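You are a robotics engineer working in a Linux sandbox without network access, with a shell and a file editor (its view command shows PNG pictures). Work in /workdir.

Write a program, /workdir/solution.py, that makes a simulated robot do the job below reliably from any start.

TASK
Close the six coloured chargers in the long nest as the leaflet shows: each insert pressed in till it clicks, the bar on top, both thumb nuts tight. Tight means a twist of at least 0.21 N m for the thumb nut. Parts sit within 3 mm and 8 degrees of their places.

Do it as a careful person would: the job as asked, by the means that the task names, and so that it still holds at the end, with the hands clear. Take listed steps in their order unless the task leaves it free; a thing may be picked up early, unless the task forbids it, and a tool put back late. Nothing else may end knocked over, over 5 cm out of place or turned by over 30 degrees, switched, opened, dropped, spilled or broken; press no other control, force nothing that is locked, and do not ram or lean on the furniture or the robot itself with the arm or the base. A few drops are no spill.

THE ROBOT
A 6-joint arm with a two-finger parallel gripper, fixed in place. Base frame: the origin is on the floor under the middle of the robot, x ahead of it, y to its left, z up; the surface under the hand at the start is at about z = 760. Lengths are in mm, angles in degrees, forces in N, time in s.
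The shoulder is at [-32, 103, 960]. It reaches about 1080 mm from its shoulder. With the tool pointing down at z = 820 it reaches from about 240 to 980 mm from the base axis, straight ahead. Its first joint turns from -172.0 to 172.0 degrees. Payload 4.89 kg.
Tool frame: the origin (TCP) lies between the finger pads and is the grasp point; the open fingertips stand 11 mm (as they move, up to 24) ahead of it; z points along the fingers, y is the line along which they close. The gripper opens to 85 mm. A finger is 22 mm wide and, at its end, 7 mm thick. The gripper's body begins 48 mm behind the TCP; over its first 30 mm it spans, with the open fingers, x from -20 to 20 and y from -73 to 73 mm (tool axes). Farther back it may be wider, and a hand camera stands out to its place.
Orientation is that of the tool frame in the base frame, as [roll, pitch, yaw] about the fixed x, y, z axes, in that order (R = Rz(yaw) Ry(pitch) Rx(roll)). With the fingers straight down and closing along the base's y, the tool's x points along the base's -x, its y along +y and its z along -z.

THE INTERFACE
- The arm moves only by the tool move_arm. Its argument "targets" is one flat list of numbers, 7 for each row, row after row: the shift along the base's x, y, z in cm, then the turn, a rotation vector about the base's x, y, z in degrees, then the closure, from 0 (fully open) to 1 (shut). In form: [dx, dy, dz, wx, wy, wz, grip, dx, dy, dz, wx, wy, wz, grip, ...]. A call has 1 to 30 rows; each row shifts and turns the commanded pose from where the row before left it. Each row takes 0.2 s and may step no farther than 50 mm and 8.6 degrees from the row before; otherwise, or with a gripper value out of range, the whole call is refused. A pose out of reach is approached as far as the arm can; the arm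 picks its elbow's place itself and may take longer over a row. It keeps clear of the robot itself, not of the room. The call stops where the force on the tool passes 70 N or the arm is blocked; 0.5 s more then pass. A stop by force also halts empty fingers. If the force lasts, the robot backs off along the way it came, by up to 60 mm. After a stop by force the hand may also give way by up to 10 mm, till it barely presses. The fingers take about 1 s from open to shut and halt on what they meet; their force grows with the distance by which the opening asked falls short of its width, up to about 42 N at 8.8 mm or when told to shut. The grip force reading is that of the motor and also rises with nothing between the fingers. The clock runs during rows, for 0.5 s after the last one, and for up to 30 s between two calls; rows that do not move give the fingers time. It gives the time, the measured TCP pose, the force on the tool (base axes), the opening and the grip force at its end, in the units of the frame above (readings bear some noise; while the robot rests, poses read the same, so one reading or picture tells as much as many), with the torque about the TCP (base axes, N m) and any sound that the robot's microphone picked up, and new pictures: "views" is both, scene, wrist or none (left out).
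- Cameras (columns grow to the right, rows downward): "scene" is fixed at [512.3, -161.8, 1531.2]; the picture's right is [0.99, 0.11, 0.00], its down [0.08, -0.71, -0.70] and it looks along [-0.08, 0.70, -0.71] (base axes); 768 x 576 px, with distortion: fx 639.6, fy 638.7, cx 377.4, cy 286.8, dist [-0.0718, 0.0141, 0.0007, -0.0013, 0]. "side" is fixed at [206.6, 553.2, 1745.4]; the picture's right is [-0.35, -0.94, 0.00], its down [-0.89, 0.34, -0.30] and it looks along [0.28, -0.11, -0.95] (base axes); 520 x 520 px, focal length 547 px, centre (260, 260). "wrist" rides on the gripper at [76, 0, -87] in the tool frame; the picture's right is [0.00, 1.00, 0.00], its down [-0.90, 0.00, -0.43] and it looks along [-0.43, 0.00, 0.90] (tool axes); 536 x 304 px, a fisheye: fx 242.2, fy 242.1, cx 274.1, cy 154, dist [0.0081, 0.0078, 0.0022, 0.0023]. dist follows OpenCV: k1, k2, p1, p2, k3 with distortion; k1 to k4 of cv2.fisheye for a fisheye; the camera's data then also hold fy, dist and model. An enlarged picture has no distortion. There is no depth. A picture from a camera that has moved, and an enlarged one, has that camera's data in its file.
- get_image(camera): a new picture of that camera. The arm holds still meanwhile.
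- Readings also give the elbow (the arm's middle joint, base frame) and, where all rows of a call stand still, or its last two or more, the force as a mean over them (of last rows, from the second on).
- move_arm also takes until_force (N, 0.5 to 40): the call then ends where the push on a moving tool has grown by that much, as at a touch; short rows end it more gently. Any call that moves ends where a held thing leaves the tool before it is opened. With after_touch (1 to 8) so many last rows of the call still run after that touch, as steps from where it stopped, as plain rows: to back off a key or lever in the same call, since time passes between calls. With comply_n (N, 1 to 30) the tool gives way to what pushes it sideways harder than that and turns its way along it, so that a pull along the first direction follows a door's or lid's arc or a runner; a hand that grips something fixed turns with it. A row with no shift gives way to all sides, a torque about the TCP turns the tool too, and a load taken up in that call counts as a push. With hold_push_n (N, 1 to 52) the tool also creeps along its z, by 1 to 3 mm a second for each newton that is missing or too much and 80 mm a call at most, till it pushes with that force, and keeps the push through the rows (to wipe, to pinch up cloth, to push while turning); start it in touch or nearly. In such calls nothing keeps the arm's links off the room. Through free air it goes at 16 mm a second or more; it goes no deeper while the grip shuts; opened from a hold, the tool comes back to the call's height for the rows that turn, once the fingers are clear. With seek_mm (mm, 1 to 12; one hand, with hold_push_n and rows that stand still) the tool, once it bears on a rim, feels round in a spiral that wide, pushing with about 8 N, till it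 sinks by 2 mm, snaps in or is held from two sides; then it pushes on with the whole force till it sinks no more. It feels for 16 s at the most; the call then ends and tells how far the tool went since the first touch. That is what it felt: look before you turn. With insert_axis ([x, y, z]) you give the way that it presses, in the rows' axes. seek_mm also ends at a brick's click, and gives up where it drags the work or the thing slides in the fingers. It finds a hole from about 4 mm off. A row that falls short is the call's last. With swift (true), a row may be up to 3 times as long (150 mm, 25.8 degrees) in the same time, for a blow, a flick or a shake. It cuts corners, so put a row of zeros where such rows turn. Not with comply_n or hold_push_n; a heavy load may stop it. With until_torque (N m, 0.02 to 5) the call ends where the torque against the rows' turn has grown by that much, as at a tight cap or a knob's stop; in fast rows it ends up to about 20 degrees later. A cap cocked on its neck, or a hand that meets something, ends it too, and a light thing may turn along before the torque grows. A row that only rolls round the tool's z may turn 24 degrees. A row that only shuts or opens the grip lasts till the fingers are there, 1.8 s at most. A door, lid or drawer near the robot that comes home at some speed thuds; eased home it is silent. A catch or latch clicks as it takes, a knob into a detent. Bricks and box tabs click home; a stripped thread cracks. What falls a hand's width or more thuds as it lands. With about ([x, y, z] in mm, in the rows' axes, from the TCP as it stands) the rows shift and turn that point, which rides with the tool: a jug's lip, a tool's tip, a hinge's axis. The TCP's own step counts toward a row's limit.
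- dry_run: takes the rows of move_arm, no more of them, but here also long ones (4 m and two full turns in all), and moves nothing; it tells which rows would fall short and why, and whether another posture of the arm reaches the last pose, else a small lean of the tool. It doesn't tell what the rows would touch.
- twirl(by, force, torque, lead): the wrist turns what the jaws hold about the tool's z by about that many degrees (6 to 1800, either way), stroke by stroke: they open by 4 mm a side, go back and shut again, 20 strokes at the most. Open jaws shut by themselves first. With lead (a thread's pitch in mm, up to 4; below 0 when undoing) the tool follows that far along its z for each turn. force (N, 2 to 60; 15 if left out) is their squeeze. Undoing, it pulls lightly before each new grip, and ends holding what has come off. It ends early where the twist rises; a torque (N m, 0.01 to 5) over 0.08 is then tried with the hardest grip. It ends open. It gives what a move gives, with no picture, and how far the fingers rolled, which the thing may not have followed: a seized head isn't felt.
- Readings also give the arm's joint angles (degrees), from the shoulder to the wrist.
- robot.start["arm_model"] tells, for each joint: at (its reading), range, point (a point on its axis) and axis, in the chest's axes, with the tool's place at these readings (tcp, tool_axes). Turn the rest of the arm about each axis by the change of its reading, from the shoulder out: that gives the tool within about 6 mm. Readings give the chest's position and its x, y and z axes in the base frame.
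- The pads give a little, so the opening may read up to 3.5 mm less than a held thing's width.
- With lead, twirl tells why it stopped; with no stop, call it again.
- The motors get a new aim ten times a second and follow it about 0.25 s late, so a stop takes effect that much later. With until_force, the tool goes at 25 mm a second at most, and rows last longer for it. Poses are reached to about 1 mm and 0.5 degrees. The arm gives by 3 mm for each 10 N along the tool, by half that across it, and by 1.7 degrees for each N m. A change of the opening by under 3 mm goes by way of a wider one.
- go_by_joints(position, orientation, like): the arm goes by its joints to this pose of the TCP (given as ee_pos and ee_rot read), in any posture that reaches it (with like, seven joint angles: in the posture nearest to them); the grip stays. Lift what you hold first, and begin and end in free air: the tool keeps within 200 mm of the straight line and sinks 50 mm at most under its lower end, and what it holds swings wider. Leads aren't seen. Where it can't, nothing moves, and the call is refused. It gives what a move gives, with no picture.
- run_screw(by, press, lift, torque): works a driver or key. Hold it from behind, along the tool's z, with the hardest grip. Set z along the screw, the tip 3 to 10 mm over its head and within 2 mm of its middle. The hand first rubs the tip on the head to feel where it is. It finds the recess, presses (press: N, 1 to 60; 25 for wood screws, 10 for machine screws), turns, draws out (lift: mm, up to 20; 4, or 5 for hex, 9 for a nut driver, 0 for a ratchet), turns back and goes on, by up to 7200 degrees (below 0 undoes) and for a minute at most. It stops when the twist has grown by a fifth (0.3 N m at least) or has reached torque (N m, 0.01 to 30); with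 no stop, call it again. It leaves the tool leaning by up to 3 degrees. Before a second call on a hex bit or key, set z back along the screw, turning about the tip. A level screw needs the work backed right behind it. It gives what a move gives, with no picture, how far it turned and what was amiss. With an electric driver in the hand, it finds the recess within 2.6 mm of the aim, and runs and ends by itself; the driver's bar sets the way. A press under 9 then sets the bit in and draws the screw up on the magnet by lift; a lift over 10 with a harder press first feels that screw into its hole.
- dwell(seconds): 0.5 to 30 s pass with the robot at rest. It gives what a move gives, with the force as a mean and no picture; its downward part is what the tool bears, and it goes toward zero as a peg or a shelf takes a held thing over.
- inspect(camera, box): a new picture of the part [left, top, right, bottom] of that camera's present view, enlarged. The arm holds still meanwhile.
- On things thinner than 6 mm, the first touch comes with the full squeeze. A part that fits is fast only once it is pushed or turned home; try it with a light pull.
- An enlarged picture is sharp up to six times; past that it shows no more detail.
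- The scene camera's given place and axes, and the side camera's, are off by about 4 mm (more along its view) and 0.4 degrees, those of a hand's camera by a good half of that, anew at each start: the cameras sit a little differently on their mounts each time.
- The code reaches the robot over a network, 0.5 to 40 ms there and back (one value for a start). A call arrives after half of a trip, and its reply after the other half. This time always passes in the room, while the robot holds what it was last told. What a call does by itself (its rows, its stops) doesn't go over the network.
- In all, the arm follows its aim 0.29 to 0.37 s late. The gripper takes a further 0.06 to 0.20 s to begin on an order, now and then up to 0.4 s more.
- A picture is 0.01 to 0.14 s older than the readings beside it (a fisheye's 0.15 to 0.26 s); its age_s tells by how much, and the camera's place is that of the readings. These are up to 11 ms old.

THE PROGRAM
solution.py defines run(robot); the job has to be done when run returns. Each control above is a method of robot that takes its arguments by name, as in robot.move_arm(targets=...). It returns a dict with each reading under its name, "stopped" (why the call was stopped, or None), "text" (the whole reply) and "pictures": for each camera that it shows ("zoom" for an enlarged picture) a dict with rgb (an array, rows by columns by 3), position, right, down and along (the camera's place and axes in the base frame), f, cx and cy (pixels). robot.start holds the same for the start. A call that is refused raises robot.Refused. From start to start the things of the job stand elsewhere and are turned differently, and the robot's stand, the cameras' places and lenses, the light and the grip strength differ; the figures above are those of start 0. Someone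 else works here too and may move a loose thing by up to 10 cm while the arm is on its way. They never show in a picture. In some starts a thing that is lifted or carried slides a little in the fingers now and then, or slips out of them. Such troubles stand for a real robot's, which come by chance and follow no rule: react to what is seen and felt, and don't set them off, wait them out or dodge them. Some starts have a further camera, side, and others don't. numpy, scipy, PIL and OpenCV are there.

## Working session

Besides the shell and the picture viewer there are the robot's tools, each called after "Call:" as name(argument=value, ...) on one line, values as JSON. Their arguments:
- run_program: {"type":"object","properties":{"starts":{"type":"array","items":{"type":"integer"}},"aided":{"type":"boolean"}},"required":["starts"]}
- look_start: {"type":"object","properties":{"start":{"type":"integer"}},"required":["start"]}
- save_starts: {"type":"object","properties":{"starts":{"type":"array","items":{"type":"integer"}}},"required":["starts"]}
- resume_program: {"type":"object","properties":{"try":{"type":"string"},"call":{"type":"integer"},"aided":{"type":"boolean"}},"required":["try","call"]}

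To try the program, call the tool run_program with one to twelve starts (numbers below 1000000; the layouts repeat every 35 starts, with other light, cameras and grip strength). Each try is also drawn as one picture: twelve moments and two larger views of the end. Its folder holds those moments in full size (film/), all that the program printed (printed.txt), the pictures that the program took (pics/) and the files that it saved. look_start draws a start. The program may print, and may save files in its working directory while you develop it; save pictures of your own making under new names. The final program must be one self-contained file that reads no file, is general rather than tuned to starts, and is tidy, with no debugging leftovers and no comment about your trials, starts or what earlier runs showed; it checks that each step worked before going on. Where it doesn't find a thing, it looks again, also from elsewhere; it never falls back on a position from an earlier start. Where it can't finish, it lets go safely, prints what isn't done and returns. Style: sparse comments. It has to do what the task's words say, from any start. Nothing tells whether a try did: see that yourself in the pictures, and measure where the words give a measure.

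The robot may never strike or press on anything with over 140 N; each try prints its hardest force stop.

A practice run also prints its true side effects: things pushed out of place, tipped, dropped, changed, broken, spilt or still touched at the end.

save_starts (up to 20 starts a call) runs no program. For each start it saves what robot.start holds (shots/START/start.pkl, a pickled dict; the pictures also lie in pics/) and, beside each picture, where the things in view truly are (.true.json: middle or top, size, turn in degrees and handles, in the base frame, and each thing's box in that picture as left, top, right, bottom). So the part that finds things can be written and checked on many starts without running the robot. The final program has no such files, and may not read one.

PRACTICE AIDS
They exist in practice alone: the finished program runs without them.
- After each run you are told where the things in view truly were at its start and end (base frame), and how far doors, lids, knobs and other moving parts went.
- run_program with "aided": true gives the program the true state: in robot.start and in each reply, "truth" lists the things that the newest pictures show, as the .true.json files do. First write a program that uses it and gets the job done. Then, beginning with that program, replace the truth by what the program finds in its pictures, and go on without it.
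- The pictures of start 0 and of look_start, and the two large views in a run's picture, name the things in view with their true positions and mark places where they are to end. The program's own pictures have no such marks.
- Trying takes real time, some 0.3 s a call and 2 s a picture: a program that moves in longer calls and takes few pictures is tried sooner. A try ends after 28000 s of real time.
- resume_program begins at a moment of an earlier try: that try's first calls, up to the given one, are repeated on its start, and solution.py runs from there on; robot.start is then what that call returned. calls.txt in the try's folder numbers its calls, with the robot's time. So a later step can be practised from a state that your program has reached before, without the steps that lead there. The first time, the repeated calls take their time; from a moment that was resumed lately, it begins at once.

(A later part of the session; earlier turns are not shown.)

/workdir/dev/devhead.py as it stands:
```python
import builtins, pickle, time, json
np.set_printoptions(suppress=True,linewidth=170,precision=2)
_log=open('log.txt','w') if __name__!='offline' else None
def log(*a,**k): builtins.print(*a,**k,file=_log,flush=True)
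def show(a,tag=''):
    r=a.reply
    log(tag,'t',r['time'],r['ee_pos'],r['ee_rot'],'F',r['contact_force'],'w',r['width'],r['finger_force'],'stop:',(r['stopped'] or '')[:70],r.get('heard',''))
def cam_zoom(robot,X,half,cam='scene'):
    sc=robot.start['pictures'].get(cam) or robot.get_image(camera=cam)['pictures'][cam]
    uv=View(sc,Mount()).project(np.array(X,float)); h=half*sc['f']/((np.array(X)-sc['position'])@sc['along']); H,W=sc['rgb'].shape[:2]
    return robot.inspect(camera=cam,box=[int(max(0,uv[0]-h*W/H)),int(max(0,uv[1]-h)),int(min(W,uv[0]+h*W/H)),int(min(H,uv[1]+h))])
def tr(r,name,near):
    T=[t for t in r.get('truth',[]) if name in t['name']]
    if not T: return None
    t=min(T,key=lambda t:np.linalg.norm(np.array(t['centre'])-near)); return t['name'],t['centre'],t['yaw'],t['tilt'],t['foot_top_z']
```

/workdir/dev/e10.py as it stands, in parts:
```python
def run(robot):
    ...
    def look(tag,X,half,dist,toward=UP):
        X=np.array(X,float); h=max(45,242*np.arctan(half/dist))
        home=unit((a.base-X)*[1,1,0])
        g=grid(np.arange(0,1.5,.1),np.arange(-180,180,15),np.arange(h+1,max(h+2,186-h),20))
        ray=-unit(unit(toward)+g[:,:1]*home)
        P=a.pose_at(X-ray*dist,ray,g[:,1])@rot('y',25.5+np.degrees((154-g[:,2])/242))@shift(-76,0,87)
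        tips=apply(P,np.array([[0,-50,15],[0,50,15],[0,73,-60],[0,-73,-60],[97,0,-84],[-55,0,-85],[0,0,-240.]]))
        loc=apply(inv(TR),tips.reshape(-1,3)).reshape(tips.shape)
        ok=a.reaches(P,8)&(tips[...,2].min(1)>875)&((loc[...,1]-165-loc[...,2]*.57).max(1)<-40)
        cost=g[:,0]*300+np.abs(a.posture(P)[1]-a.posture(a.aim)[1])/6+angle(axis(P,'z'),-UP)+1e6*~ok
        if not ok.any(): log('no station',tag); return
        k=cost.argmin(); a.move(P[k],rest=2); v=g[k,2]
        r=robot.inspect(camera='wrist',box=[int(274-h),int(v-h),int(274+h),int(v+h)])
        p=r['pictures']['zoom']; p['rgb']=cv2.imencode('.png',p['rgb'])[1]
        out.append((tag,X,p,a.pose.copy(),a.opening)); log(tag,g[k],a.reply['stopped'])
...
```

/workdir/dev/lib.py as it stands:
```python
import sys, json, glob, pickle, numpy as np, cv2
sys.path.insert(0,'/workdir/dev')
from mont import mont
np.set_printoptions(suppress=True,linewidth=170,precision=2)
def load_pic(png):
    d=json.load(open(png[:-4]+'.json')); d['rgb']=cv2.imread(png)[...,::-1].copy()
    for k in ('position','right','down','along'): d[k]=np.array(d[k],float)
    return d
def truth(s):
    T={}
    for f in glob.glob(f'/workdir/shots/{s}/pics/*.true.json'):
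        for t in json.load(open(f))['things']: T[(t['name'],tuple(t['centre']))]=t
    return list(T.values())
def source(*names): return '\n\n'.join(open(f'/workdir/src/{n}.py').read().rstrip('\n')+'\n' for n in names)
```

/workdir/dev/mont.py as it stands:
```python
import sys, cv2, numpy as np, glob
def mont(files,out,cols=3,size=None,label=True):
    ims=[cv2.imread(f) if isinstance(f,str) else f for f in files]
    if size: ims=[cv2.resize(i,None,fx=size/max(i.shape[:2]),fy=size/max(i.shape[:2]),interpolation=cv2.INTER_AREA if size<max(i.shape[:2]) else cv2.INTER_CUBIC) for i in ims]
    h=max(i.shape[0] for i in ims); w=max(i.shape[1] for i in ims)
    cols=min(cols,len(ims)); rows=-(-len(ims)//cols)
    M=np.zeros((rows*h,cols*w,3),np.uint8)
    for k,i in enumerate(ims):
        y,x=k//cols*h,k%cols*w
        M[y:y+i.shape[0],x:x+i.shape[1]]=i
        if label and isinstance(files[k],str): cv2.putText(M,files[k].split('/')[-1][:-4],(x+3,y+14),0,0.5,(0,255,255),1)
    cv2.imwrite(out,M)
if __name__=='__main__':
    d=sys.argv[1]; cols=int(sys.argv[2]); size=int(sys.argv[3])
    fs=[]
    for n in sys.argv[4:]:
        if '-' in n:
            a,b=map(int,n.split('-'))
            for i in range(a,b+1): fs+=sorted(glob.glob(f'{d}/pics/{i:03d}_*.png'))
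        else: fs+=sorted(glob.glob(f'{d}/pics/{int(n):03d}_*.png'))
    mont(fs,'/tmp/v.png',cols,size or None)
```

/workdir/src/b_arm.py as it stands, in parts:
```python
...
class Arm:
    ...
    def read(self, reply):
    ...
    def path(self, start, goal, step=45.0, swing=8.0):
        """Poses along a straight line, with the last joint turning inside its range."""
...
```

```bash
cd /workdir; grep -h "no station" runs/014_*/log.txt; grep -A200 "^rep" runs/014_start1/log.txt | tr -s ' ' | tr '\n' ';' | sed 's/rep/\nrep/g' | cut -c1-900; cat >> dev/lib.py <<'E'
def data(run):
    s,C,T,out=pickle.load(open(f'/workdir/runs/{run}/data.pkl','rb'))
    for o in out: o[2]['rgb']=cv2.imdecode(o[2]['rgb'],1)
    return s,C,T,out
E
python3 - <<'E'
import sys; sys.path.insert(0,'dev')
from lib import *
ims=[]
for r in (2,4,5,12,15):
    s,C,T,out=data(f'014_start{r}')
    ims+=[o[2]['rgb'][...,::-1] for o in out if ('insert' in o[0] and o[1][2]!=797) or o[1][2]==778]
mont(ims,'/tmp/v.png',8,240)
E
```

```text
no station power insert
no station power insert
no station blue casing
no station blue casing
no station power insert
no station power insert
no station power insert
no station power insert
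no station power insert

rep 0 0 [-0.66 0.26 -1.5 ];
rep 0 0 [ 0.46 -0.21 0.7 ];
rep 0 0 [-0.22 0.22 -0.3 ];
rep 0 0 [ 0.58 -0.4 -0.5 ]; down [ 0.36 -0.38 -3.3 ]; down [ 0.66 -0.45 -6.3 ]; down [ 0.8 -0.42 -8.4 ]; step 0.5 [-0.07 -0.11 -8.4 ]; step 0.5 [-0.07 -0.11 -8.4 ]; step 0.5 [ 0.54 0.68 -9.5 ]; step -0.5 [ 0.54 0.68 -9.5 ]; step -0.5 [ 0.54 0.68 -9.5 ]; step -0.5 [ 1.04 -0.22 -8.5 ]; step -0.5 [ 1.13 -0.27 -8.5 ]; step -0.5 [ 0.53 -1.43 -8.8 ]; step -0.5 [ 0.53 -1.43 -8.8 ]; step 0.5 [ 1.17 -1.71 -8.5 ]; step 0.5 [ 1.17 -1.71 -8.5 ]; step 0.5 [ 1.17 -1.71 -8.5 ]; step -0.5 [ 1.17 -1.71 -8.5 ]; step -0.5 [ 1.17 -1.71 -8.5 ]; step -0.5 [ 1.17 -1.71 -8.5 ]; step -0.5 [ 0.55 -1.2 -8.6 ]; step -0.5 [-0.15 -1.95 -8.6 ]; step -0.5 [-1.05 -1.5 -9.4 ]; dwell [-1.05 -1.5 -9.4 ];
rep 3 45 [ 1.15 -0.27 -0.7 ];
rep 3 45 [-0.61 -0.54 -0.7 ];
rep 3 45 [0.27 0.55 0.4 ];
rep 3 45 [ 0.3 -0.3 -0.5]; down [ 0.37 -0.22 -3.2 ]; down [ 0.65 -0.35 -6.4 ]; down [ 0.29 -0.15 -9.6 ]; step 0.5 [-0.51 0.45 -9.4 ]; step 0.5 [ 0.31 1.33 -9.3 ]; step 0.5 [ 0.31 1.33 -9.4 ]; step -0.5 [ 0.31 1.33 -9.3 ]; step -0.5 [ 0.15 -0.02 -9.4 ]; step -0.5 [ 0.15 -0.02 -9.3 ]; step -0.5 [-0.39 -0.89 -9.5 ]; step -0.5 [-0.39 -0.89 -9.4 ]; step -0.5 [-0.39 -0.89 -9.4 ]; step 0.5 [ 0.27 -1.5 -9.4 ]; step 0.5 [ 0.27 -1.5 -9.4 ]; step 0.5 [ 0.2 -1.43 -9.4 ]; step -0.5 [ 0.27 -1.5 -9.4 ]; step -0.5 [ 0.27 -1.5 -9.4 ]; step -0.5 [-1.35 -1.63 -9.5 ]; step -0.5 [-1.28 -1.7 -9.4 ]; step -0.5 [-1.73 -0.86 -9.6 ]; step -0.5 [-1.66 -0.93 -9.5 ]; dwell [-1.66 -0.93 -9.5 ];
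rep 5 -45 [ 0.5 0.54 -1.4 ];
rep 5 -45 [-0.12 0.04 0. ];
rep 5 -45 [ 0.06 -0.34 0.6 ];
rep 5 -45 [-0. -0.26 0. ]; down [ 0.11 -0.56 -3.3 ]; down [ 0.05 -0.48 -6.6 ]; down [ 0.06 -0.34 -9.5 ]; step 0.5 [ 0.06 -0.34 -9.4 ]; step 0.5 [ 0.13 1.15 -9.5 ]; step 0.5 [ 0.13 1.15 -9.5 ]; step -0.5 [ 0.13 1.15 -9.5 ]; step -0.5 [-0.73 0.31 -9.5 ]; step -0.5 [-0.04 -0.68 -9.7 ]; step -0.5 [-0.04 -0.68 -9.7 ]; step -0.5 [-0.18 -2.09 -9.6 ]; step -0.5 [-0.18 -2.09 -9.6 ]; step 0.5 [-0.18 -2.09 -9.6 ]; step 0.5 [ 1.24 -2.09 -9.6 ]; step 0.5 [ 1.16 -2.15 -9.6 ]; step -0.5 [ 1.16 -2.15 -9.6 ]; step -0.5 [ 1.16 -2.15 -9.6 ]; step -0.5 [-0.25 -2.01 -9.7 ]; step -0.5 [-0.25 -2.01 -9.8 ]; step -0.5 [-1.65 -1.87 -9.7 ]; step -0.5 [-1.65 -1.87 -9.8 ]; dwell [-1.65 -1.87 -9.8 ];
```

View /tmp/v.png

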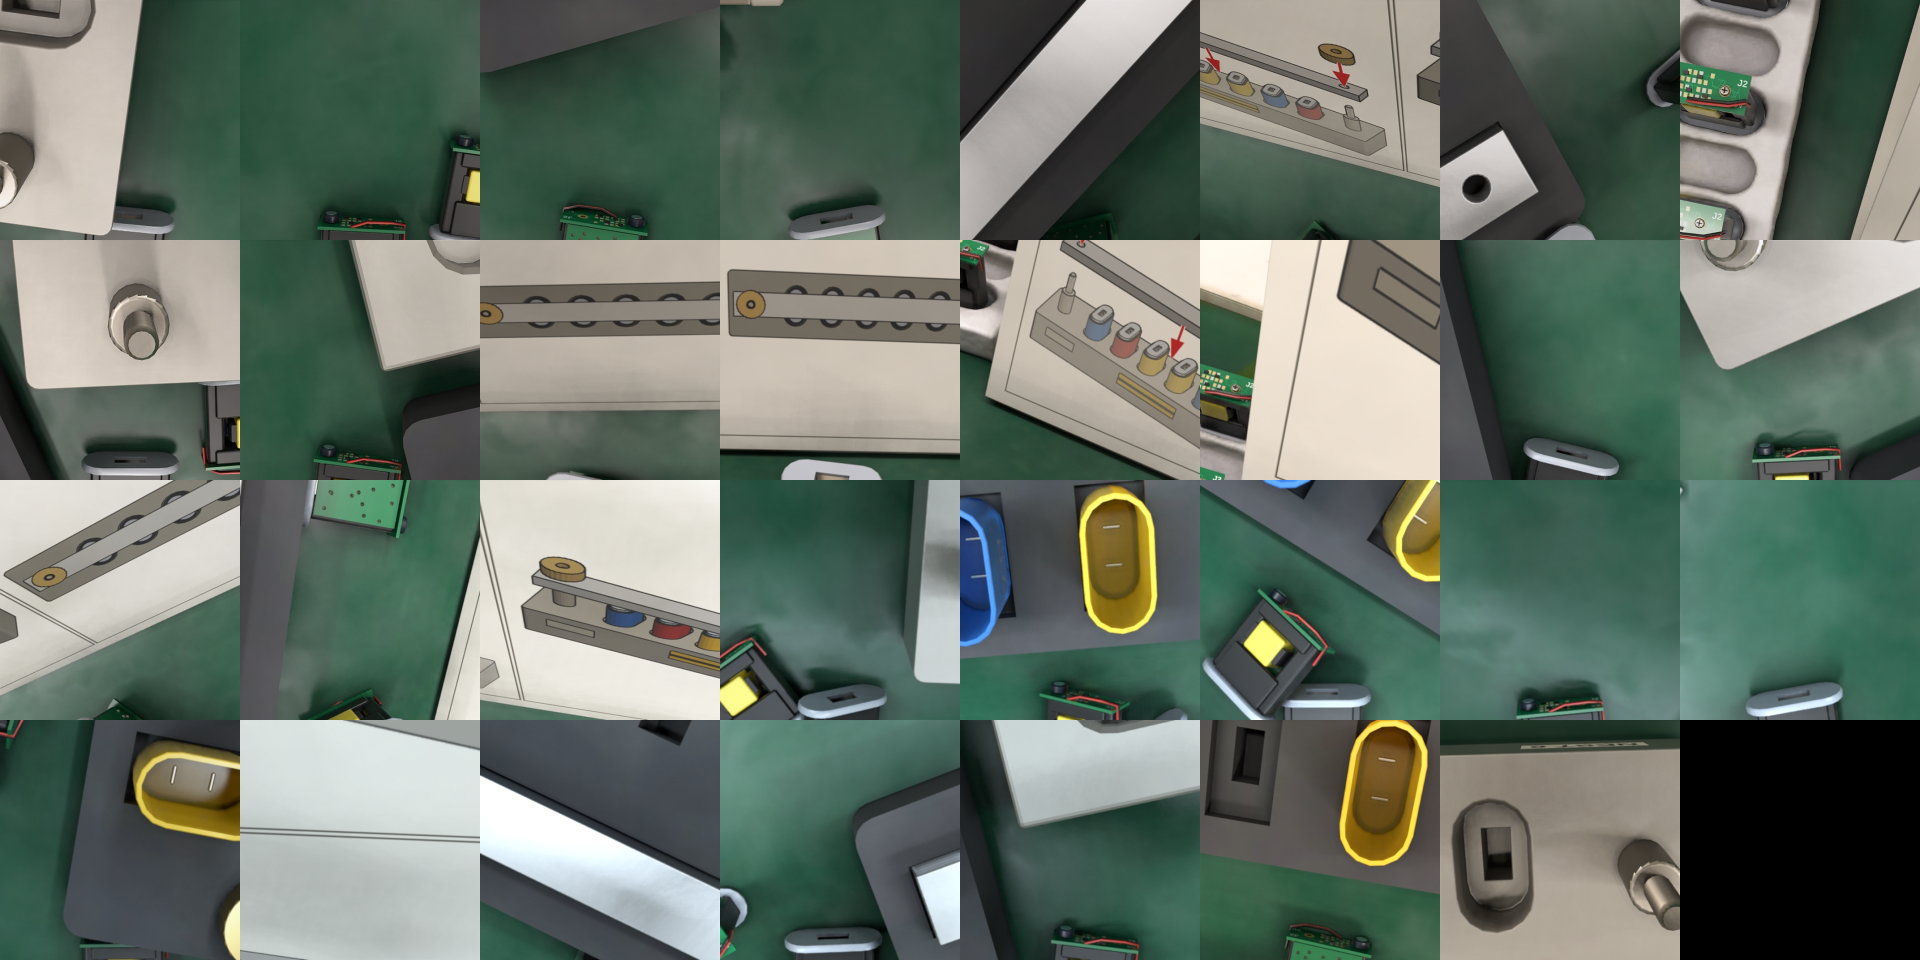

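```bash
cd /workdir; python3 - <<'E'
s=open('dev/e10.py').read()
s=s.replace("25.5+np.degrees","25.5-np.degrees")
s=s.replace("np.arange(h+1,max(h+2,186-h),20))","np.arange(h+1,max(h+2,186-h),20),[1,1.25,1.5])")
s=s.replace("X-ray*dist,ray","X-ray*dist*g[:,3:],ray").replace("cost=g[:,0]*300+","cost=g[:,3]*200+g[:,0]*300+")
s=s[:s.index("    if s<3:")]
open('dev/e10.py','w').write(s)
E
cat src/a_head.py src/b_arm.py src/c_view.py dev/devhead.py dev/e10.py > solution.py; python3 -c "import ast;ast.parse(open('solution.py').read())"; rm -rf runs/014_*
```

```text
(no output)
```

Call:
run_program(starts=[1,2,4,5,6,8,12,13,15,18], aided=true)

```text
start 1: the program ran to its end; ended at 65 s after 50 calls; force stops 0; side effects: none; picture: runs/015_start1/film.png
truly, at the start (base frame, mm): closing nest middle [492.0, 376.0, 806.0], turned 138.0 degrees; blue casing middle [451.0, 700.0, 788.0], turned 59.0 degrees; red casing middle [696.0, 292.0, 788.0], turned 103.0 degrees; yellow casing middle [515.0, 516.0, 793.0], turned 45.0 degrees; yellow casing middle [612.0, 419.0, 793.0], turned 45.0 degrees; blue casing middle [482.0, 549.0, 793.0], turned 45.0 degrees; red casing middle [547.0, 484.0, 793.0], turned 45.0 degrees; clamp bar middle [660.0, 582.0, 794.0], turned 137.0 degrees; power insert middle [496.0, 628.0, 789.0], turned 45.0 degrees; power insert middle [479.0, 462.0, 767.0], turned -42.0 degrees; power insert middle [561.0, 563.0, 789.0], turned 45.0 degrees; power insert middle [594.0, 530.0, 789.0], turned 45.0 degrees; power insert middle [626.0, 498.0, 789.0], turned 45.0 degrees; power insert middle [659.0, 465.0, 789.0], turned 45.0 degrees; thumb nut middle [444.0, 634.0, 793.0], turned -45.0 degrees; thumb nut middle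 [665.0, 413.0, 793.0], turned -45.0 degrees
truly, at the end (base frame, mm): closing nest middle [492.0, 376.0, 806.0], turned 138.0 degrees; blue casing middle [451.0, 700.0, 788.0], turned 59.0 degrees; red casing middle [696.0, 292.0, 788.0], turned 103.0 degrees; yellow casing middle [515.0, 516.0, 793.0], turned 45.0 degrees; yellow casing middle [612.0, 419.0, 793.0], turned 45.0 degrees; blue casing middle [482.0, 549.0, 793.0], turned 45.0 degrees; red casing middle [547.0, 484.0, 793.0], turned 45.0 degrees; clamp bar middle [660.0, 582.0, 794.0], turned 137.0 degrees; power insert middle [496.0, 628.0, 789.0], turned 45.0 degrees; power insert middle [479.0, 462.0, 767.0], turned -42.0 degrees; power insert middle [561.0, 563.0, 789.0], turned 45.0 degrees; power insert middle [594.0, 530.0, 789.0], turned 45.0 degrees; power insert middle [626.0, 498.0, 789.0], turned 45.0 degrees; power insert middle [659.0, 465.0, 789.0], turned 45.0 degrees; thumb nut middle [444.0, 634.0, 793.0], turned -45.0 degrees; thumb nut middle [665.0, 413.0, 793.0], turned -45.0 degrees

start 2: the program ran to its end; ended at 111 s after 62 calls; force stops 0; side effects: none; picture: runs/015_start2/film.png
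truly, at the start (base frame, mm): closing nest middle [554.0, 357.0, 806.0], turned 116.0 degrees; blue casing middle [651.0, 451.0, 793.0], turned 45.0 degrees; red casing middle [520.0, 581.0, 793.0], turned 45.0 degrees; yellow casing middle [585.0, 516.0, 793.0], turned 45.0 degrees; yellow casing middle [683.0, 419.0, 793.0], turned 45.0 degrees; blue casing middle [553.0, 549.0, 793.0], turned 45.0 degrees; red casing middle [618.0, 484.0, 793.0], turned 45.0 degrees; clamp bar middle [695.0, 593.0, 792.0], turned -45.0 degrees; power insert middle [707.0, 655.0, 779.0], turned -77.0 degrees; power insert middle [459.0, 559.0, 767.0], turned 24.0 degrees; power insert middle [632.0, 563.0, 789.0], turned 45.0 degrees; power insert middle [618.0, 734.0, 779.0], turned -37.0 degrees; power insert middle [773.0, 308.0, 767.0], turned -159.0 degrees; power insert middle [433.0, 509.0, 767.0], turned 29.0 degrees; thumb nut middle [515.0, 634.0, 793.0], turned -45.0 degrees; thumb nut middle [773.0, 453.0, 796.0], turned 134.0 degrees
truly, at the end (base frame, mm): closing nest middle [554.0, 357.0, 806.0], turned 116.0 degrees; blue casing middle [651.0, 451.0, 793.0], turned 45.0 degrees; red casing middle [520.0, 581.0, 793.0], turned 45.0 degrees; yellow casing middle [585.0, 516.0, 793.0], turned 45.0 degrees; yellow casing middle [683.0, 419.0, 793.0], turned 45.0 degrees; blue casing middle [553.0, 549.0, 793.0], turned 45.0 degrees; red casing middle [618.0, 484.0, 793.0], turned 45.0 degrees; clamp bar middle [695.0, 593.0, 792.0], turned -45.0 degrees; power insert middle [707.0, 655.0, 779.0], turned -77.0 degrees; power insert middle [459.0, 559.0, 767.0], turned 24.0 degrees; power insert middle [632.0, 563.0, 789.0], turned 45.0 degrees; power insert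 middle [618.0, 734.0, 779.0], turned -37.0 degrees; power insert middle [773.0, 308.0, 767.0], turned -159.0 degrees; power insert middle [433.0, 509.0, 767.0], turned 29.0 degrees; thumb nut middle [515.0, 634.0, 793.0], turned -45.0 degrees; thumb nut middle [773.0, 453.0, 796.0], turned 134.0 degrees

start 4: the program ran to its end; ended at 95 s after 64 calls; force stops 0; side effects: none; picture: runs/015_start4/film.png
truly, at the start (base frame, mm): closing nest middle [527.0, 472.0, 806.0], turned -33.0 degrees; blue casing middle [728.0, 420.0, 788.0], turned -65.0 degrees; red casing middle [520.0, 652.0, 793.0], turned 45.0 degrees; yellow casing middle [585.0, 587.0, 793.0], turned 45.0 degrees; yellow casing middle [683.0, 489.0, 793.0], turned 45.0 degrees; blue casing middle [553.0, 619.0, 793.0], turned 45.0 degrees; red casing middle [618.0, 554.0, 793.0], turned 45.0 degrees; clamp bar middle [695.0, 664.0, 792.0], turned -45.0 degrees; power insert middle [650.0, 777.0, 778.0], turned -24.0 degrees; power insert middle [600.0, 666.0, 789.0], turned 45.0 degrees; power insert middle [714.0, 723.0, 767.0], turned -148.0 degrees; power insert middle [538.0, 807.0, 767.0], turned 67.0 degrees; power insert middle [697.0, 569.0, 789.0], turned 45.0 degrees; power insert middle [836.0, 599.0, 779.0], turned 124.0 degrees; thumb nut middle [515.0, 704.0, 793.0], turned -45.0 degrees; thumb nut middle [742.0, 553.0, 796.0], turned 117.0 degrees
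truly, at the end (base frame, mm): closing nest middle [527.0, 472.0, 806.0], turned -33.0 degrees; blue casing middle [728.0, 420.0, 788.0], turned -65.0 degrees; red casing middle [520.0, 652.0, 793.0], turned 45.0 degrees; yellow casing middle [585.0, 587.0, 793.0], turned 45.0 degrees; yellow casing middle [683.0, 489.0, 793.0], turned 45.0 degrees; blue casing middle [553.0, 619.0, 793.0], turned 45.0 degrees; red casing middle [618.0, 554.0, 793.0], turned 45.0 degrees; clamp bar middle [695.0, 664.0, 792.0], turned -45.0 degrees; power insert middle [650.0, 777.0, 778.0], turned -24.0 degrees; power insert middle [600.0, 666.0, 789.0], turned 45.0 degrees; power insert middle [714.0, 723.0, 767.0], turned -148.0 degrees; power insert middle [538.0, 807.0, 767.0], turned 67.0 degrees; power insert middle [697.0, 569.0, 789.0], turned 45.0 degrees; power insert middle [836.0, 599.0, 779.0], turned 124.0 degrees; thumb nut middle [515.0, 704.0, 793.0], turned -45.0 degrees; thumb nut middle [742.0, 553.0, 796.0], turned 117.0 degrees

start 5: the program ran to its end; ended at 86 s after 58 calls; force stops 0; side effects: none; picture: runs/015_start5/film.png
truly, at the start (base frame, mm): closing nest middle [489.0, 420.0, 806.0], turned -47.0 degrees; blue casing middle [607.0, 478.0, 793.0], turned 46.0 degrees; red casing middle [671.0, 702.0, 788.0], turned -42.0 degrees; yellow casing middle [541.0, 542.0, 793.0], turned 46.0 degrees; yellow casing middle [640.0, 446.0, 793.0], turned 46.0 degrees; blue casing middle [508.0, 574.0, 793.0], turned 46.0 degrees; red casing middle [574.0, 510.0, 793.0], turned 46.0 degrees; clamp bar middle [649.0, 621.0, 792.0], turned -44.0 degrees; power insert middle [521.0, 654.0, 789.0], turned 46.0 degrees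; power insert middle [706.0, 642.0, 767.0], turned 135.0 degrees; power insert middle [587.0, 590.0, 789.0], turned 46.0 degrees; power insert middle [620.0, 558.0, 789.0], turned 46.0 degrees; power insert middle [781.0, 585.0, 779.0], turned 77.0 degrees; power insert middle [672.0, 366.0, 767.0], turned 112.0 degrees; thumb nut middle [468.0, 659.0, 793.0], turned -44.0 degrees; thumb nut middle [440.0, 616.0, 796.0], turned -17.0 degrees
truly, at the end (base frame, mm): closing nest middle [489.0, 420.0, 806.0], turned -47.0 degrees; blue casing middle [607.0, 478.0, 793.0], turned 46.0 degrees; red casing middle [671.0, 702.0, 788.0], turned -42.0 degrees; yellow casing middle [541.0, 542.0, 793.0], turned 46.0 degrees; yellow casing middle [640.0, 446.0, 793.0], turned 46.0 degrees; blue casing middle [508.0, 574.0, 793.0], turned 46.0 degrees; red casing middle [574.0, 510.0, 793.0], turned 46.0 degrees; clamp bar middle [649.0, 621.0, 792.0], turned -44.0 degrees; power insert middle [521.0, 654.0, 789.0], turned 46.0 degrees; power insert middle [706.0, 642.0, 767.0], turned 135.0 degrees; power insert middle [587.0, 590.0, 789.0], turned 46.0 degrees; power insert middle [620.0, 558.0, 789.0], turned 46.0 degrees; power insert middle [781.0, 585.0, 779.0], turned 77.0 degrees; power insert middle [672.0, 366.0, 767.0], turned 112.0 degrees; thumb nut middle [468.0, 659.0, 793.0], turned -44.0 degrees; thumb nut middle [440.0, 616.0, 796.0], turned -17.0 degrees

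start 6: the program ran to its end; ended at 84 s after 54 calls; force stops 0; side effects: none; picture: runs/015_start6/film.png
truly, at the start (base frame, mm): closing nest middle [561.0, 189.0, 806.0], turned 113.0 degrees; blue casing middle [721.0, 239.0, 793.0], turned 45.0 degrees; red casing middle [591.0, 369.0, 793.0], turned 45.0 degrees; yellow casing middle [656.0, 304.0, 793.0], turned 45.0 degrees; yellow casing middle [754.0, 206.0, 793.0], turned 45.0 degrees; blue casing middle [624.0, 337.0, 793.0], turned 45.0 degrees; red casing middle [689.0, 272.0, 793.0], turned 45.0 degrees; clamp bar middle [766.0, 381.0, 792.0], turned -45.0 degrees; power insert middle [529.0, 441.0, 767.0], turned 136.0 degrees; power insert middle [794.0, 435.0, 767.0], turned -32.0 degrees; power insert middle [703.0, 351.0, 789.0], turned 45.0 degrees; power insert middle [735.0, 318.0, 789.0], turned 45.0 degrees; power insert middle [798.0, 119.0, 767.0], turned -176.0 degrees; power insert middle [800.0, 253.0, 789.0], turned 45.0 degrees; thumb nut middle [623.0, 433.0, 796.0], turned -69.0 degrees; thumb nut middle [806.0, 201.0, 793.0], turned -45.0 degrees
truly, at the end (base frame, mm): closing nest middle [561.0, 189.0, 806.0], turned 113.0 degrees; blue casing middle [721.0, 239.0, 793.0], turned 45.0 degrees; red casing middle [591.0, 369.0, 793.0], turned 45.0 degrees; yellow casing middle [656.0, 304.0, 793.0], turned 45.0 degrees; yellow casing middle [754.0, 206.0, 793.0], turned 45.0 degrees; blue casing middle [624.0, 337.0, 793.0], turned 45.0 degrees; red casing middle [689.0, 272.0, 793.0], turned 45.0 degrees; clamp bar middle [766.0, 381.0, 792.0], turned -45.0 degrees; power insert middle [529.0, 441.0, 767.0], turned 136.0 degrees; power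 insert middle [794.0, 435.0, 767.0], turned -32.0 degrees; power insert middle [703.0, 351.0, 789.0], turned 45.0 degrees; power insert middle [735.0, 318.0, 789.0], turned 45.0 degrees; power insert middle [798.0, 119.0, 767.0], turned -176.0 degrees; power insert middle [800.0, 253.0, 789.0], turned 45.0 degrees; thumb nut middle [623.0, 433.0, 796.0], turned -69.0 degrees; thumb nut middle [806.0, 201.0, 793.0], turned -45.0 degrees

start 8: the program ran to its end; ended at 115 s after 70 calls; force stops 0; side effects: none; picture: runs/015_start8/film.png
truly, at the start (base frame, mm): closing nest middle [414.0, 468.0, 806.0], turned -47.0 degrees; blue casing middle [580.0, 522.0, 793.0], turned 45.0 degrees; red casing middle [448.0, 563.0, 788.0], turned -31.0 degrees; yellow casing middle [515.0, 587.0, 793.0], turned 45.0 degrees; yellow casing middle [584.0, 428.0, 788.0], turned 158.0 degrees; blue casing middle [612.0, 488.0, 793.0], turned -135.0 degrees; red casing middle [614.0, 364.0, 788.0], turned 69.0 degrees; clamp bar middle [624.0, 664.0, 792.0], turned -45.0 degrees; power insert middle [455.0, 770.0, 767.0], turned 148.0 degrees; power insert middle [408.0, 599.0, 767.0], turned 58.0 degrees; power insert middle [507.0, 480.0, 767.0], turned -116.0 degrees; power insert middle [681.0, 684.0, 779.0], turned 72.0 degrees; power insert middle [626.0, 569.0, 789.0], turned 45.0 degrees; power insert middle [659.0, 536.0, 789.0], turned 45.0 degrees; thumb nut middle [424.0, 685.0, 796.0], turned 170.0 degrees; thumb nut middle [665.0, 484.0, 793.0], turned -45.0 degrees
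truly, at the end (base frame, mm): closing nest middle [414.0, 468.0, 806.0], turned -47.0 degrees; blue casing middle [580.0, 522.0, 793.0], turned 45.0 degrees; red casing middle [448.0, 563.0, 788.0], turned -31.0 degrees; yellow casing middle [515.0, 587.0, 793.0], turned 45.0 degrees; yellow casing middle [584.0, 428.0, 788.0], turned 158.0 degrees; blue casing middle [612.0, 488.0, 793.0], turned -135.0 degrees; red casing middle [614.0, 364.0, 788.0], turned 69.0 degrees; clamp bar middle [624.0, 664.0, 792.0], turned -45.0 degrees; power insert middle [455.0, 770.0, 767.0], turned 148.0 degrees; power insert middle [408.0, 599.0, 767.0], turned 58.0 degrees; power insert middle [507.0, 480.0, 767.0], turned -116.0 degrees; power insert middle [681.0, 684.0, 779.0], turned 72.0 degrees; power insert middle [626.0, 569.0, 789.0], turned 45.0 degrees; power insert middle [659.0, 536.0, 789.0], turned 45.0 degrees; thumb nut middle [424.0, 685.0, 796.0], turned 170.0 degrees; thumb nut middle [665.0, 484.0, 793.0], turned -45.0 degrees

start 12: the program ran to its end; ended at 86 s after 58 calls; force stops 0; side effects: none; picture: runs/015_start12/film.png
truly, at the start (base frame, mm): closing nest middle [479.0, 441.0, 806.0], turned -51.0 degrees; blue casing middle [686.0, 416.0, 793.0], turned 45.0 degrees; red casing middle [556.0, 546.0, 793.0], turned 45.0 degrees; yellow casing middle [621.0, 481.0, 793.0], turned 45.0 degrees; yellow casing middle [718.0, 383.0, 793.0], turned 45.0 degrees; blue casing middle [588.0, 513.0, 793.0], turned 45.0 degrees; red casing middle [653.0, 448.0, 793.0], turned 45.0 degrees; clamp bar middle [730.0, 558.0, 792.0], turned -45.0 degrees; power insert middle [568.0, 683.0, 767.0], turned 116.0 degrees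; power insert middle [653.0, 342.0, 773.0], turned -50.0 degrees; power insert middle [668.0, 528.0, 789.0], turned 45.0 degrees; power insert middle [795.0, 556.0, 779.0], turned 134.0 degrees; power insert middle [664.0, 302.0, 767.0], turned 167.0 degrees; power insert middle [772.0, 320.0, 767.0], turned 56.0 degrees; thumb nut middle [550.0, 598.0, 793.0], turned -45.0 degrees; thumb nut middle [771.0, 378.0, 793.0], turned -45.0 degrees
truly, at the end (base frame, mm): closing nest middle [479.0, 441.0, 806.0], turned -51.0 degrees; blue casing middle [686.0, 416.0, 793.0], turned 45.0 degrees; red casing middle [556.0, 546.0, 793.0], turned 45.0 degrees; yellow casing middle [621.0, 481.0, 793.0], turned 45.0 degrees; yellow casing middle [718.0, 383.0, 793.0], turned 45.0 degrees; blue casing middle [588.0, 513.0, 793.0], turned 45.0 degrees; red casing middle [653.0, 448.0, 793.0], turned 45.0 degrees; clamp bar middle [730.0, 558.0, 792.0], turned -45.0 degrees; power insert middle [568.0, 683.0, 767.0], turned 116.0 degrees; power insert middle [653.0, 342.0, 773.0], turned -50.0 degrees; power insert middle [668.0, 528.0, 789.0], turned 45.0 degrees; power insert middle [795.0, 556.0, 779.0], turned 134.0 degrees; power insert middle [664.0, 302.0, 767.0], turned 167.0 degrees; power insert middle [772.0, 320.0, 767.0], turned 56.0 degrees; thumb nut middle [550.0, 598.0, 793.0], turned -45.0 degrees; thumb nut middle [771.0, 378.0, 793.0], turned -45.0 degrees

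start 13: the program ran to its end; ended at 112 s after 66 calls; force stops 0; side effects: none; picture: runs/015_start13/film.png
truly, at the start (base frame, mm): closing nest middle [452.0, 377.0, 806.0], turned -55.0 degrees; blue casing middle [689.0, 310.0, 788.0], turned -159.0 degrees; red casing middle [368.0, 573.0, 788.0], turned 53.0 degrees; yellow casing middle [515.0, 516.0, 793.0], turned 45.0 degrees; yellow casing middle [545.0, 416.0, 788.0], turned -52.0 degrees; blue casing middle [482.0, 549.0, 793.0], turned 45.0 degrees; red casing middle [547.0, 484.0, 793.0], turned 45.0 degrees; clamp bar middle [624.0, 593.0, 792.0], turned -45.0 degrees; power insert middle [496.0, 628.0, 789.0], turned 45.0 degrees; power insert middle [444.0, 711.0, 767.0], turned -110.0 degrees; power insert middle [707.0, 606.0, 767.0], turned 146.0 degrees; power insert middle [617.0, 689.0, 767.0], turned -47.0 degrees; power insert middle [664.0, 635.0, 767.0], turned -57.0 degrees; power insert middle [659.0, 465.0, 789.0], turned 45.0 degrees; thumb nut middle [444.0, 634.0, 793.0], turned -45.0 degrees; thumb nut middle [665.0, 413.0, 793.0], turned -45.0 degrees
truly, at the end (base frame, mm): closing nest middle [452.0, 377.0, 806.0], turned -55.0 degrees; blue casing middle [689.0, 310.0, 788.0], turned -159.0 degrees; red casing middle [368.0, 573.0, 788.0], turned 53.0 degrees; yellow casing middle [515.0, 516.0, 793.0], turned 45.0 degrees; yellow casing middle [545.0, 416.0, 788.0], turned -52.0 degrees; blue casing middle [482.0, 549.0, 793.0], turned 45.0 degrees; red casing middle [547.0, 484.0, 793.0], turned 45.0 degrees; clamp bar middle [624.0, 593.0, 792.0], turned -45.0 degrees; power insert middle [496.0, 628.0, 789.0], turned 45.0 degrees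; power insert middle [444.0, 711.0, 767.0], turned -110.0 degrees; power insert middle [707.0, 606.0, 767.0], turned 146.0 degrees; power insert middle [617.0, 689.0, 767.0], turned -47.0 degrees; power insert middle [664.0, 635.0, 767.0], turned -57.0 degrees; power insert middle [659.0, 465.0, 789.0], turned 45.0 degrees; thumb nut middle [444.0, 634.0, 793.0], turned -45.0 degrees; thumb nut middle [665.0, 413.0, 793.0], turned -45.0 degrees

start 15: the program ran to its end; ended at 95 s after 64 calls; force stops 0; side effects: none; picture: runs/015_start15/film.png
truly, at the start (base frame, mm): closing nest middle [588.0, 445.0, 806.0], turned -50.0 degrees; blue casing middle [686.0, 557.0, 793.0], turned 45.0 degrees; red casing middle [556.0, 687.0, 793.0], turned 45.0 degrees; yellow casing middle [621.0, 622.0, 793.0], turned 45.0 degrees; yellow casing middle [670.0, 498.0, 788.0], turned 150.0 degrees; blue casing middle [528.0, 820.0, 770.0], turned -117.0 degrees; red casing middle [727.0, 424.0, 788.0], turned 121.0 degrees; clamp bar middle [730.0, 699.0, 792.0], turned -45.0 degrees; power insert middle [602.0, 734.0, 789.0], turned 45.0 degrees; power insert middle [556.0, 571.0, 767.0], turned 132.0 degrees; power insert middle [747.0, 761.0, 767.0], turned -154.0 degrees; power insert middle [700.0, 636.0, 789.0], turned 45.0 degrees; power insert middle [733.0, 604.0, 789.0], turned 45.0 degrees; power insert middle [765.0, 571.0, 789.0], turned 45.0 degrees; thumb nut middle [550.0, 740.0, 793.0], turned -45.0 degrees; thumb nut middle [798.0, 543.0, 796.0], turned 28.0 degrees
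truly, at the end (base frame, mm): closing nest middle [588.0, 445.0, 806.0], turned -50.0 degrees; blue casing middle [686.0, 557.0, 793.0], turned 45.0 degrees; red casing middle [556.0, 687.0, 793.0], turned 45.0 degrees; yellow casing middle [621.0, 622.0, 793.0], turned 45.0 degrees; yellow casing middle [670.0, 498.0, 788.0], turned 150.0 degrees; blue casing middle [528.0, 820.0, 770.0], turned -117.0 degrees; red casing middle [727.0, 424.0, 788.0], turned 121.0 degrees; clamp bar middle [730.0, 699.0, 792.0], turned -45.0 degrees; power insert middle [602.0, 734.0, 789.0], turned 45.0 degrees; power insert middle [556.0, 571.0, 767.0], turned 132.0 degrees; power insert middle [747.0, 761.0, 767.0], turned -154.0 degrees; power insert middle [700.0, 636.0, 789.0], turned 45.0 degrees; power insert middle [733.0, 604.0, 789.0], turned 45.0 degrees; power insert middle [765.0, 571.0, 789.0], turned 45.0 degrees; thumb nut middle [550.0, 740.0, 793.0], turned -45.0 degrees; thumb nut middle [798.0, 543.0, 796.0], turned 28.0 degrees

start 18: the program ran to its end; ended at 83 s after 58 calls; force stops 0; side effects: none; picture: runs/015_start18/film.png
truly, at the start (base frame, mm): closing nest middle [643.0, 416.0, 806.0], turned -40.0 degrees; blue casing middle [757.0, 486.0, 793.0], turned 45.0 degrees; red casing middle [854.0, 645.0, 788.0], turned 99.0 degrees; yellow casing middle [692.0, 552.0, 793.0], turned 45.0 degrees; yellow casing middle [789.0, 454.0, 793.0], turned 45.0 degrees; blue casing middle [659.0, 584.0, 793.0], turned 45.0 degrees; red casing middle [724.0, 519.0, 793.0], turned 45.0 degrees; clamp bar middle [801.0, 629.0, 792.0], turned -45.0 degrees; power insert middle [586.0, 755.0, 767.0], turned 100.0 degrees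; power insert middle [706.0, 631.0, 789.0], turned 45.0 degrees; power insert middle [609.0, 573.0, 779.0], turned 125.0 degrees; power insert middle [771.0, 566.0, 789.0], turned 45.0 degrees; power insert middle [818.0, 361.0, 767.0], turned -99.0 degrees; power insert middle [836.0, 501.0, 789.0], turned 45.0 degrees; thumb nut middle [621.0, 669.0, 793.0], turned -45.0 degrees; thumb nut middle [827.0, 426.0, 796.0], turned -132.0 degrees
truly, at the end (base frame, mm): closing nest middle [643.0, 416.0, 806.0], turned -40.0 degrees; blue casing middle [757.0, 486.0, 793.0], turned 45.0 degrees; red casing middle [854.0, 645.0, 788.0], turned 99.0 degrees; yellow casing middle [692.0, 552.0, 793.0], turned 45.0 degrees; yellow casing middle [789.0, 454.0, 793.0], turned 45.0 degrees; blue casing middle [659.0, 584.0, 793.0], turned 45.0 degrees; red casing middle [724.0, 519.0, 793.0], turned 45.0 degrees; clamp bar middle [801.0, 629.0, 792.0], turned -45.0 degrees; power insert middle [586.0, 755.0, 767.0], turned 100.0 degrees; power insert middle [706.0, 631.0, 789.0], turned 45.0 degrees; power insert middle [609.0, 573.0, 779.0], turned 125.0 degrees; power insert middle [771.0, 566.0, 789.0], turned 45.0 degrees; power insert middle [818.0, 361.0, 767.0], turned -99.0 degrees; power insert middle [836.0, 501.0, 789.0], turned 45.0 degrees; thumb nut middle [621.0, 669.0, 793.0], turned -45.0 degrees; thumb nut middle [827.0, 426.0, 796.0], turned -132.0 degrees
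```

```bash
cd /workdir; grep -h "no station" runs/015_*/log.txt | wc -l; python3 - <<'E'
import sys; sys.path.insert(0,'dev')
from lib import *
ims=[]
for r in (2,4,5,12,15,13,8):
    s,C,T,out=data(f'015_start{r}')
    ims+=[o[2]['rgb'][...,::-1] for o in out if ('insert' in o[0] and o[1][2]!=797) or o[1][2]==778]
mont(ims[:54],'/tmp/v.png',9,215)
E
```

```text
0
```

View /tmp/v.png

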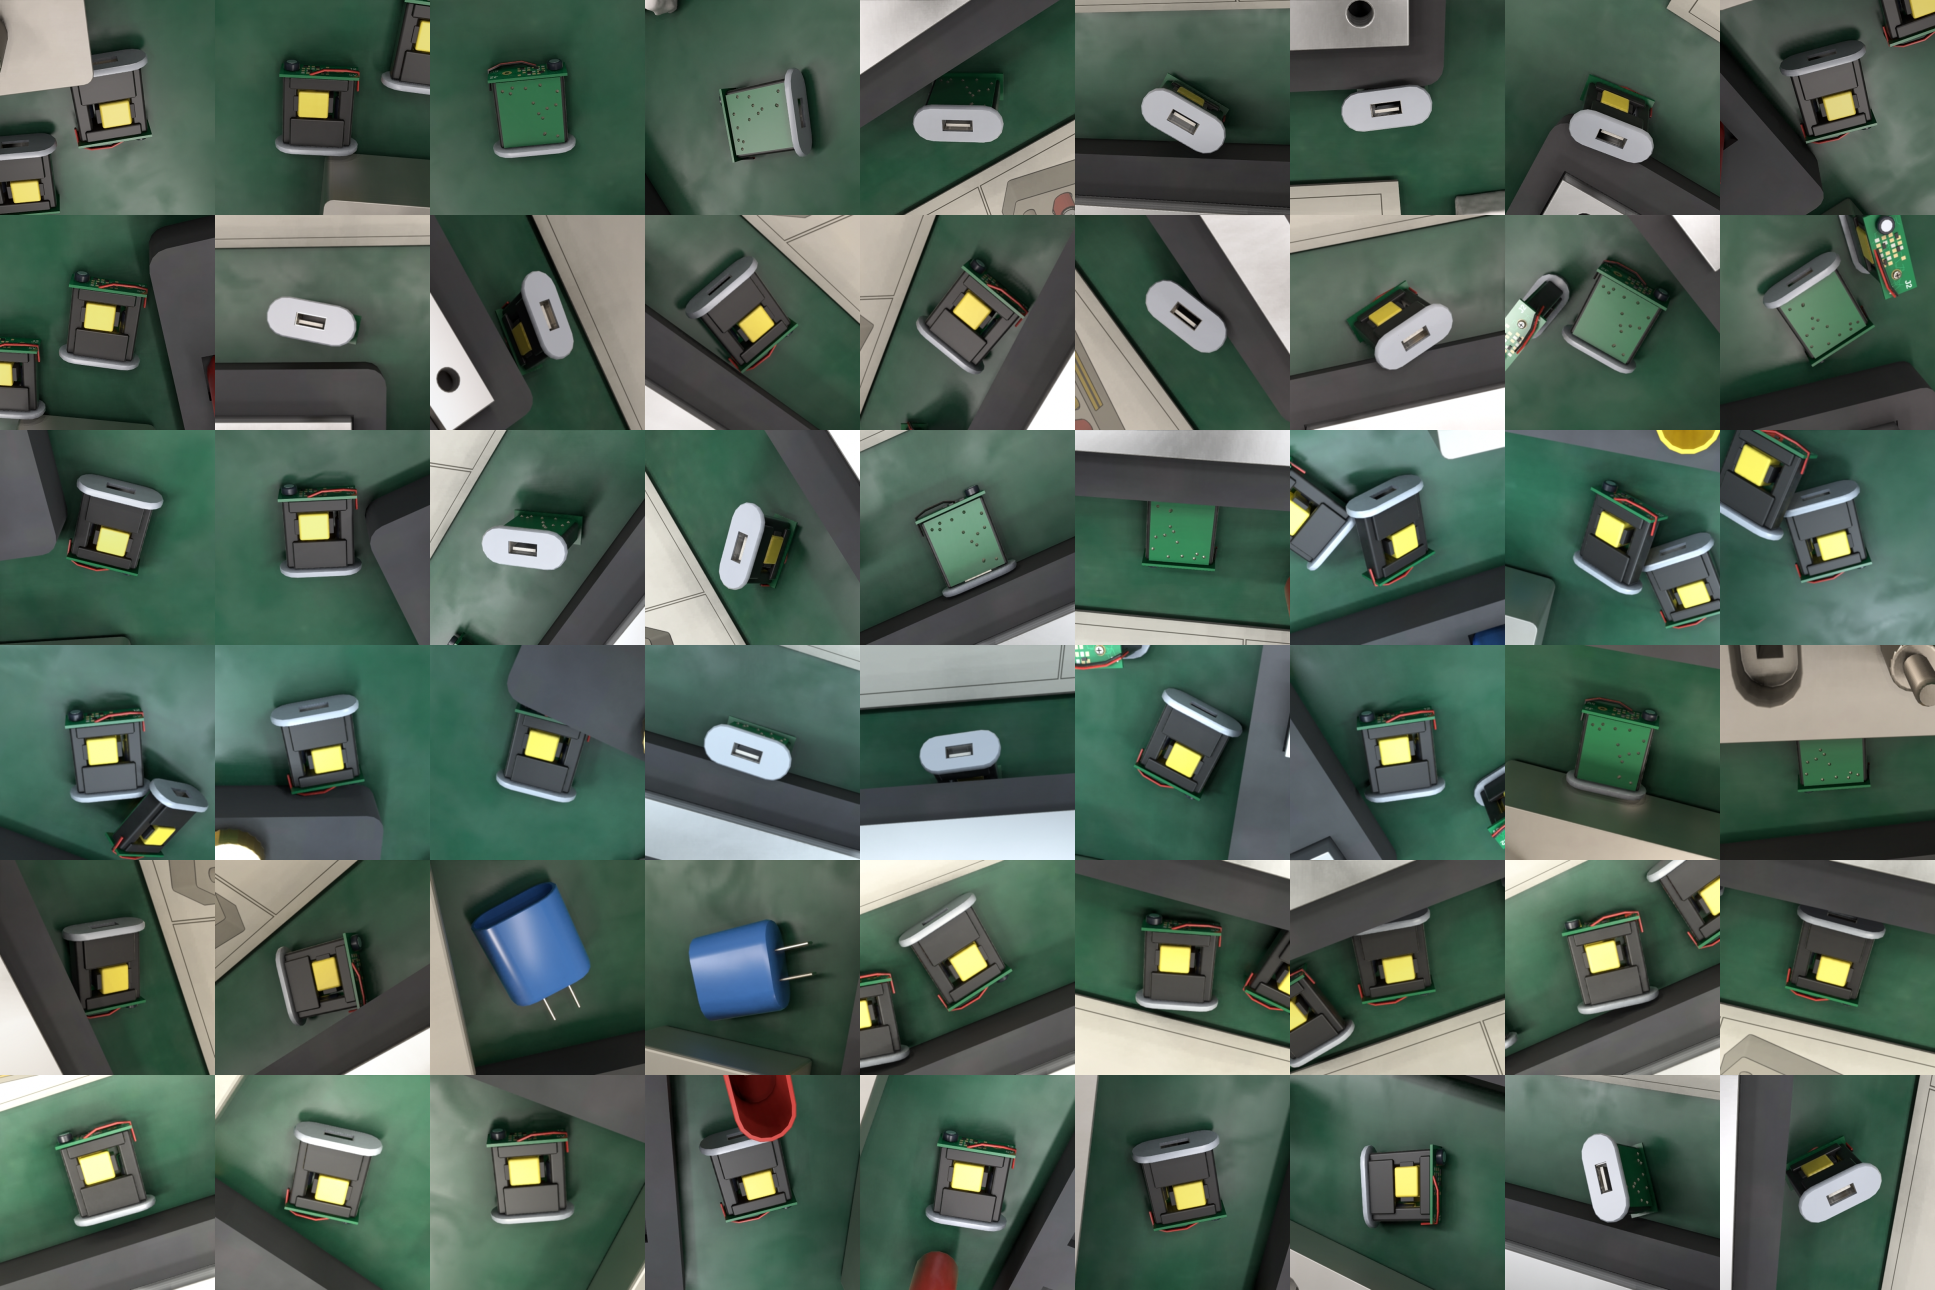

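```bash
cd /workdir; python3 - <<'E'
import sys; sys.path.insert(0,'dev')
from lib import *
s,C,T,out=data(f'015_start15')
mont([o[2]['rgb'][...,::-1] for o in out[:9]],'/tmp/v.png',3,None)
E
```

```text
(no output)
```

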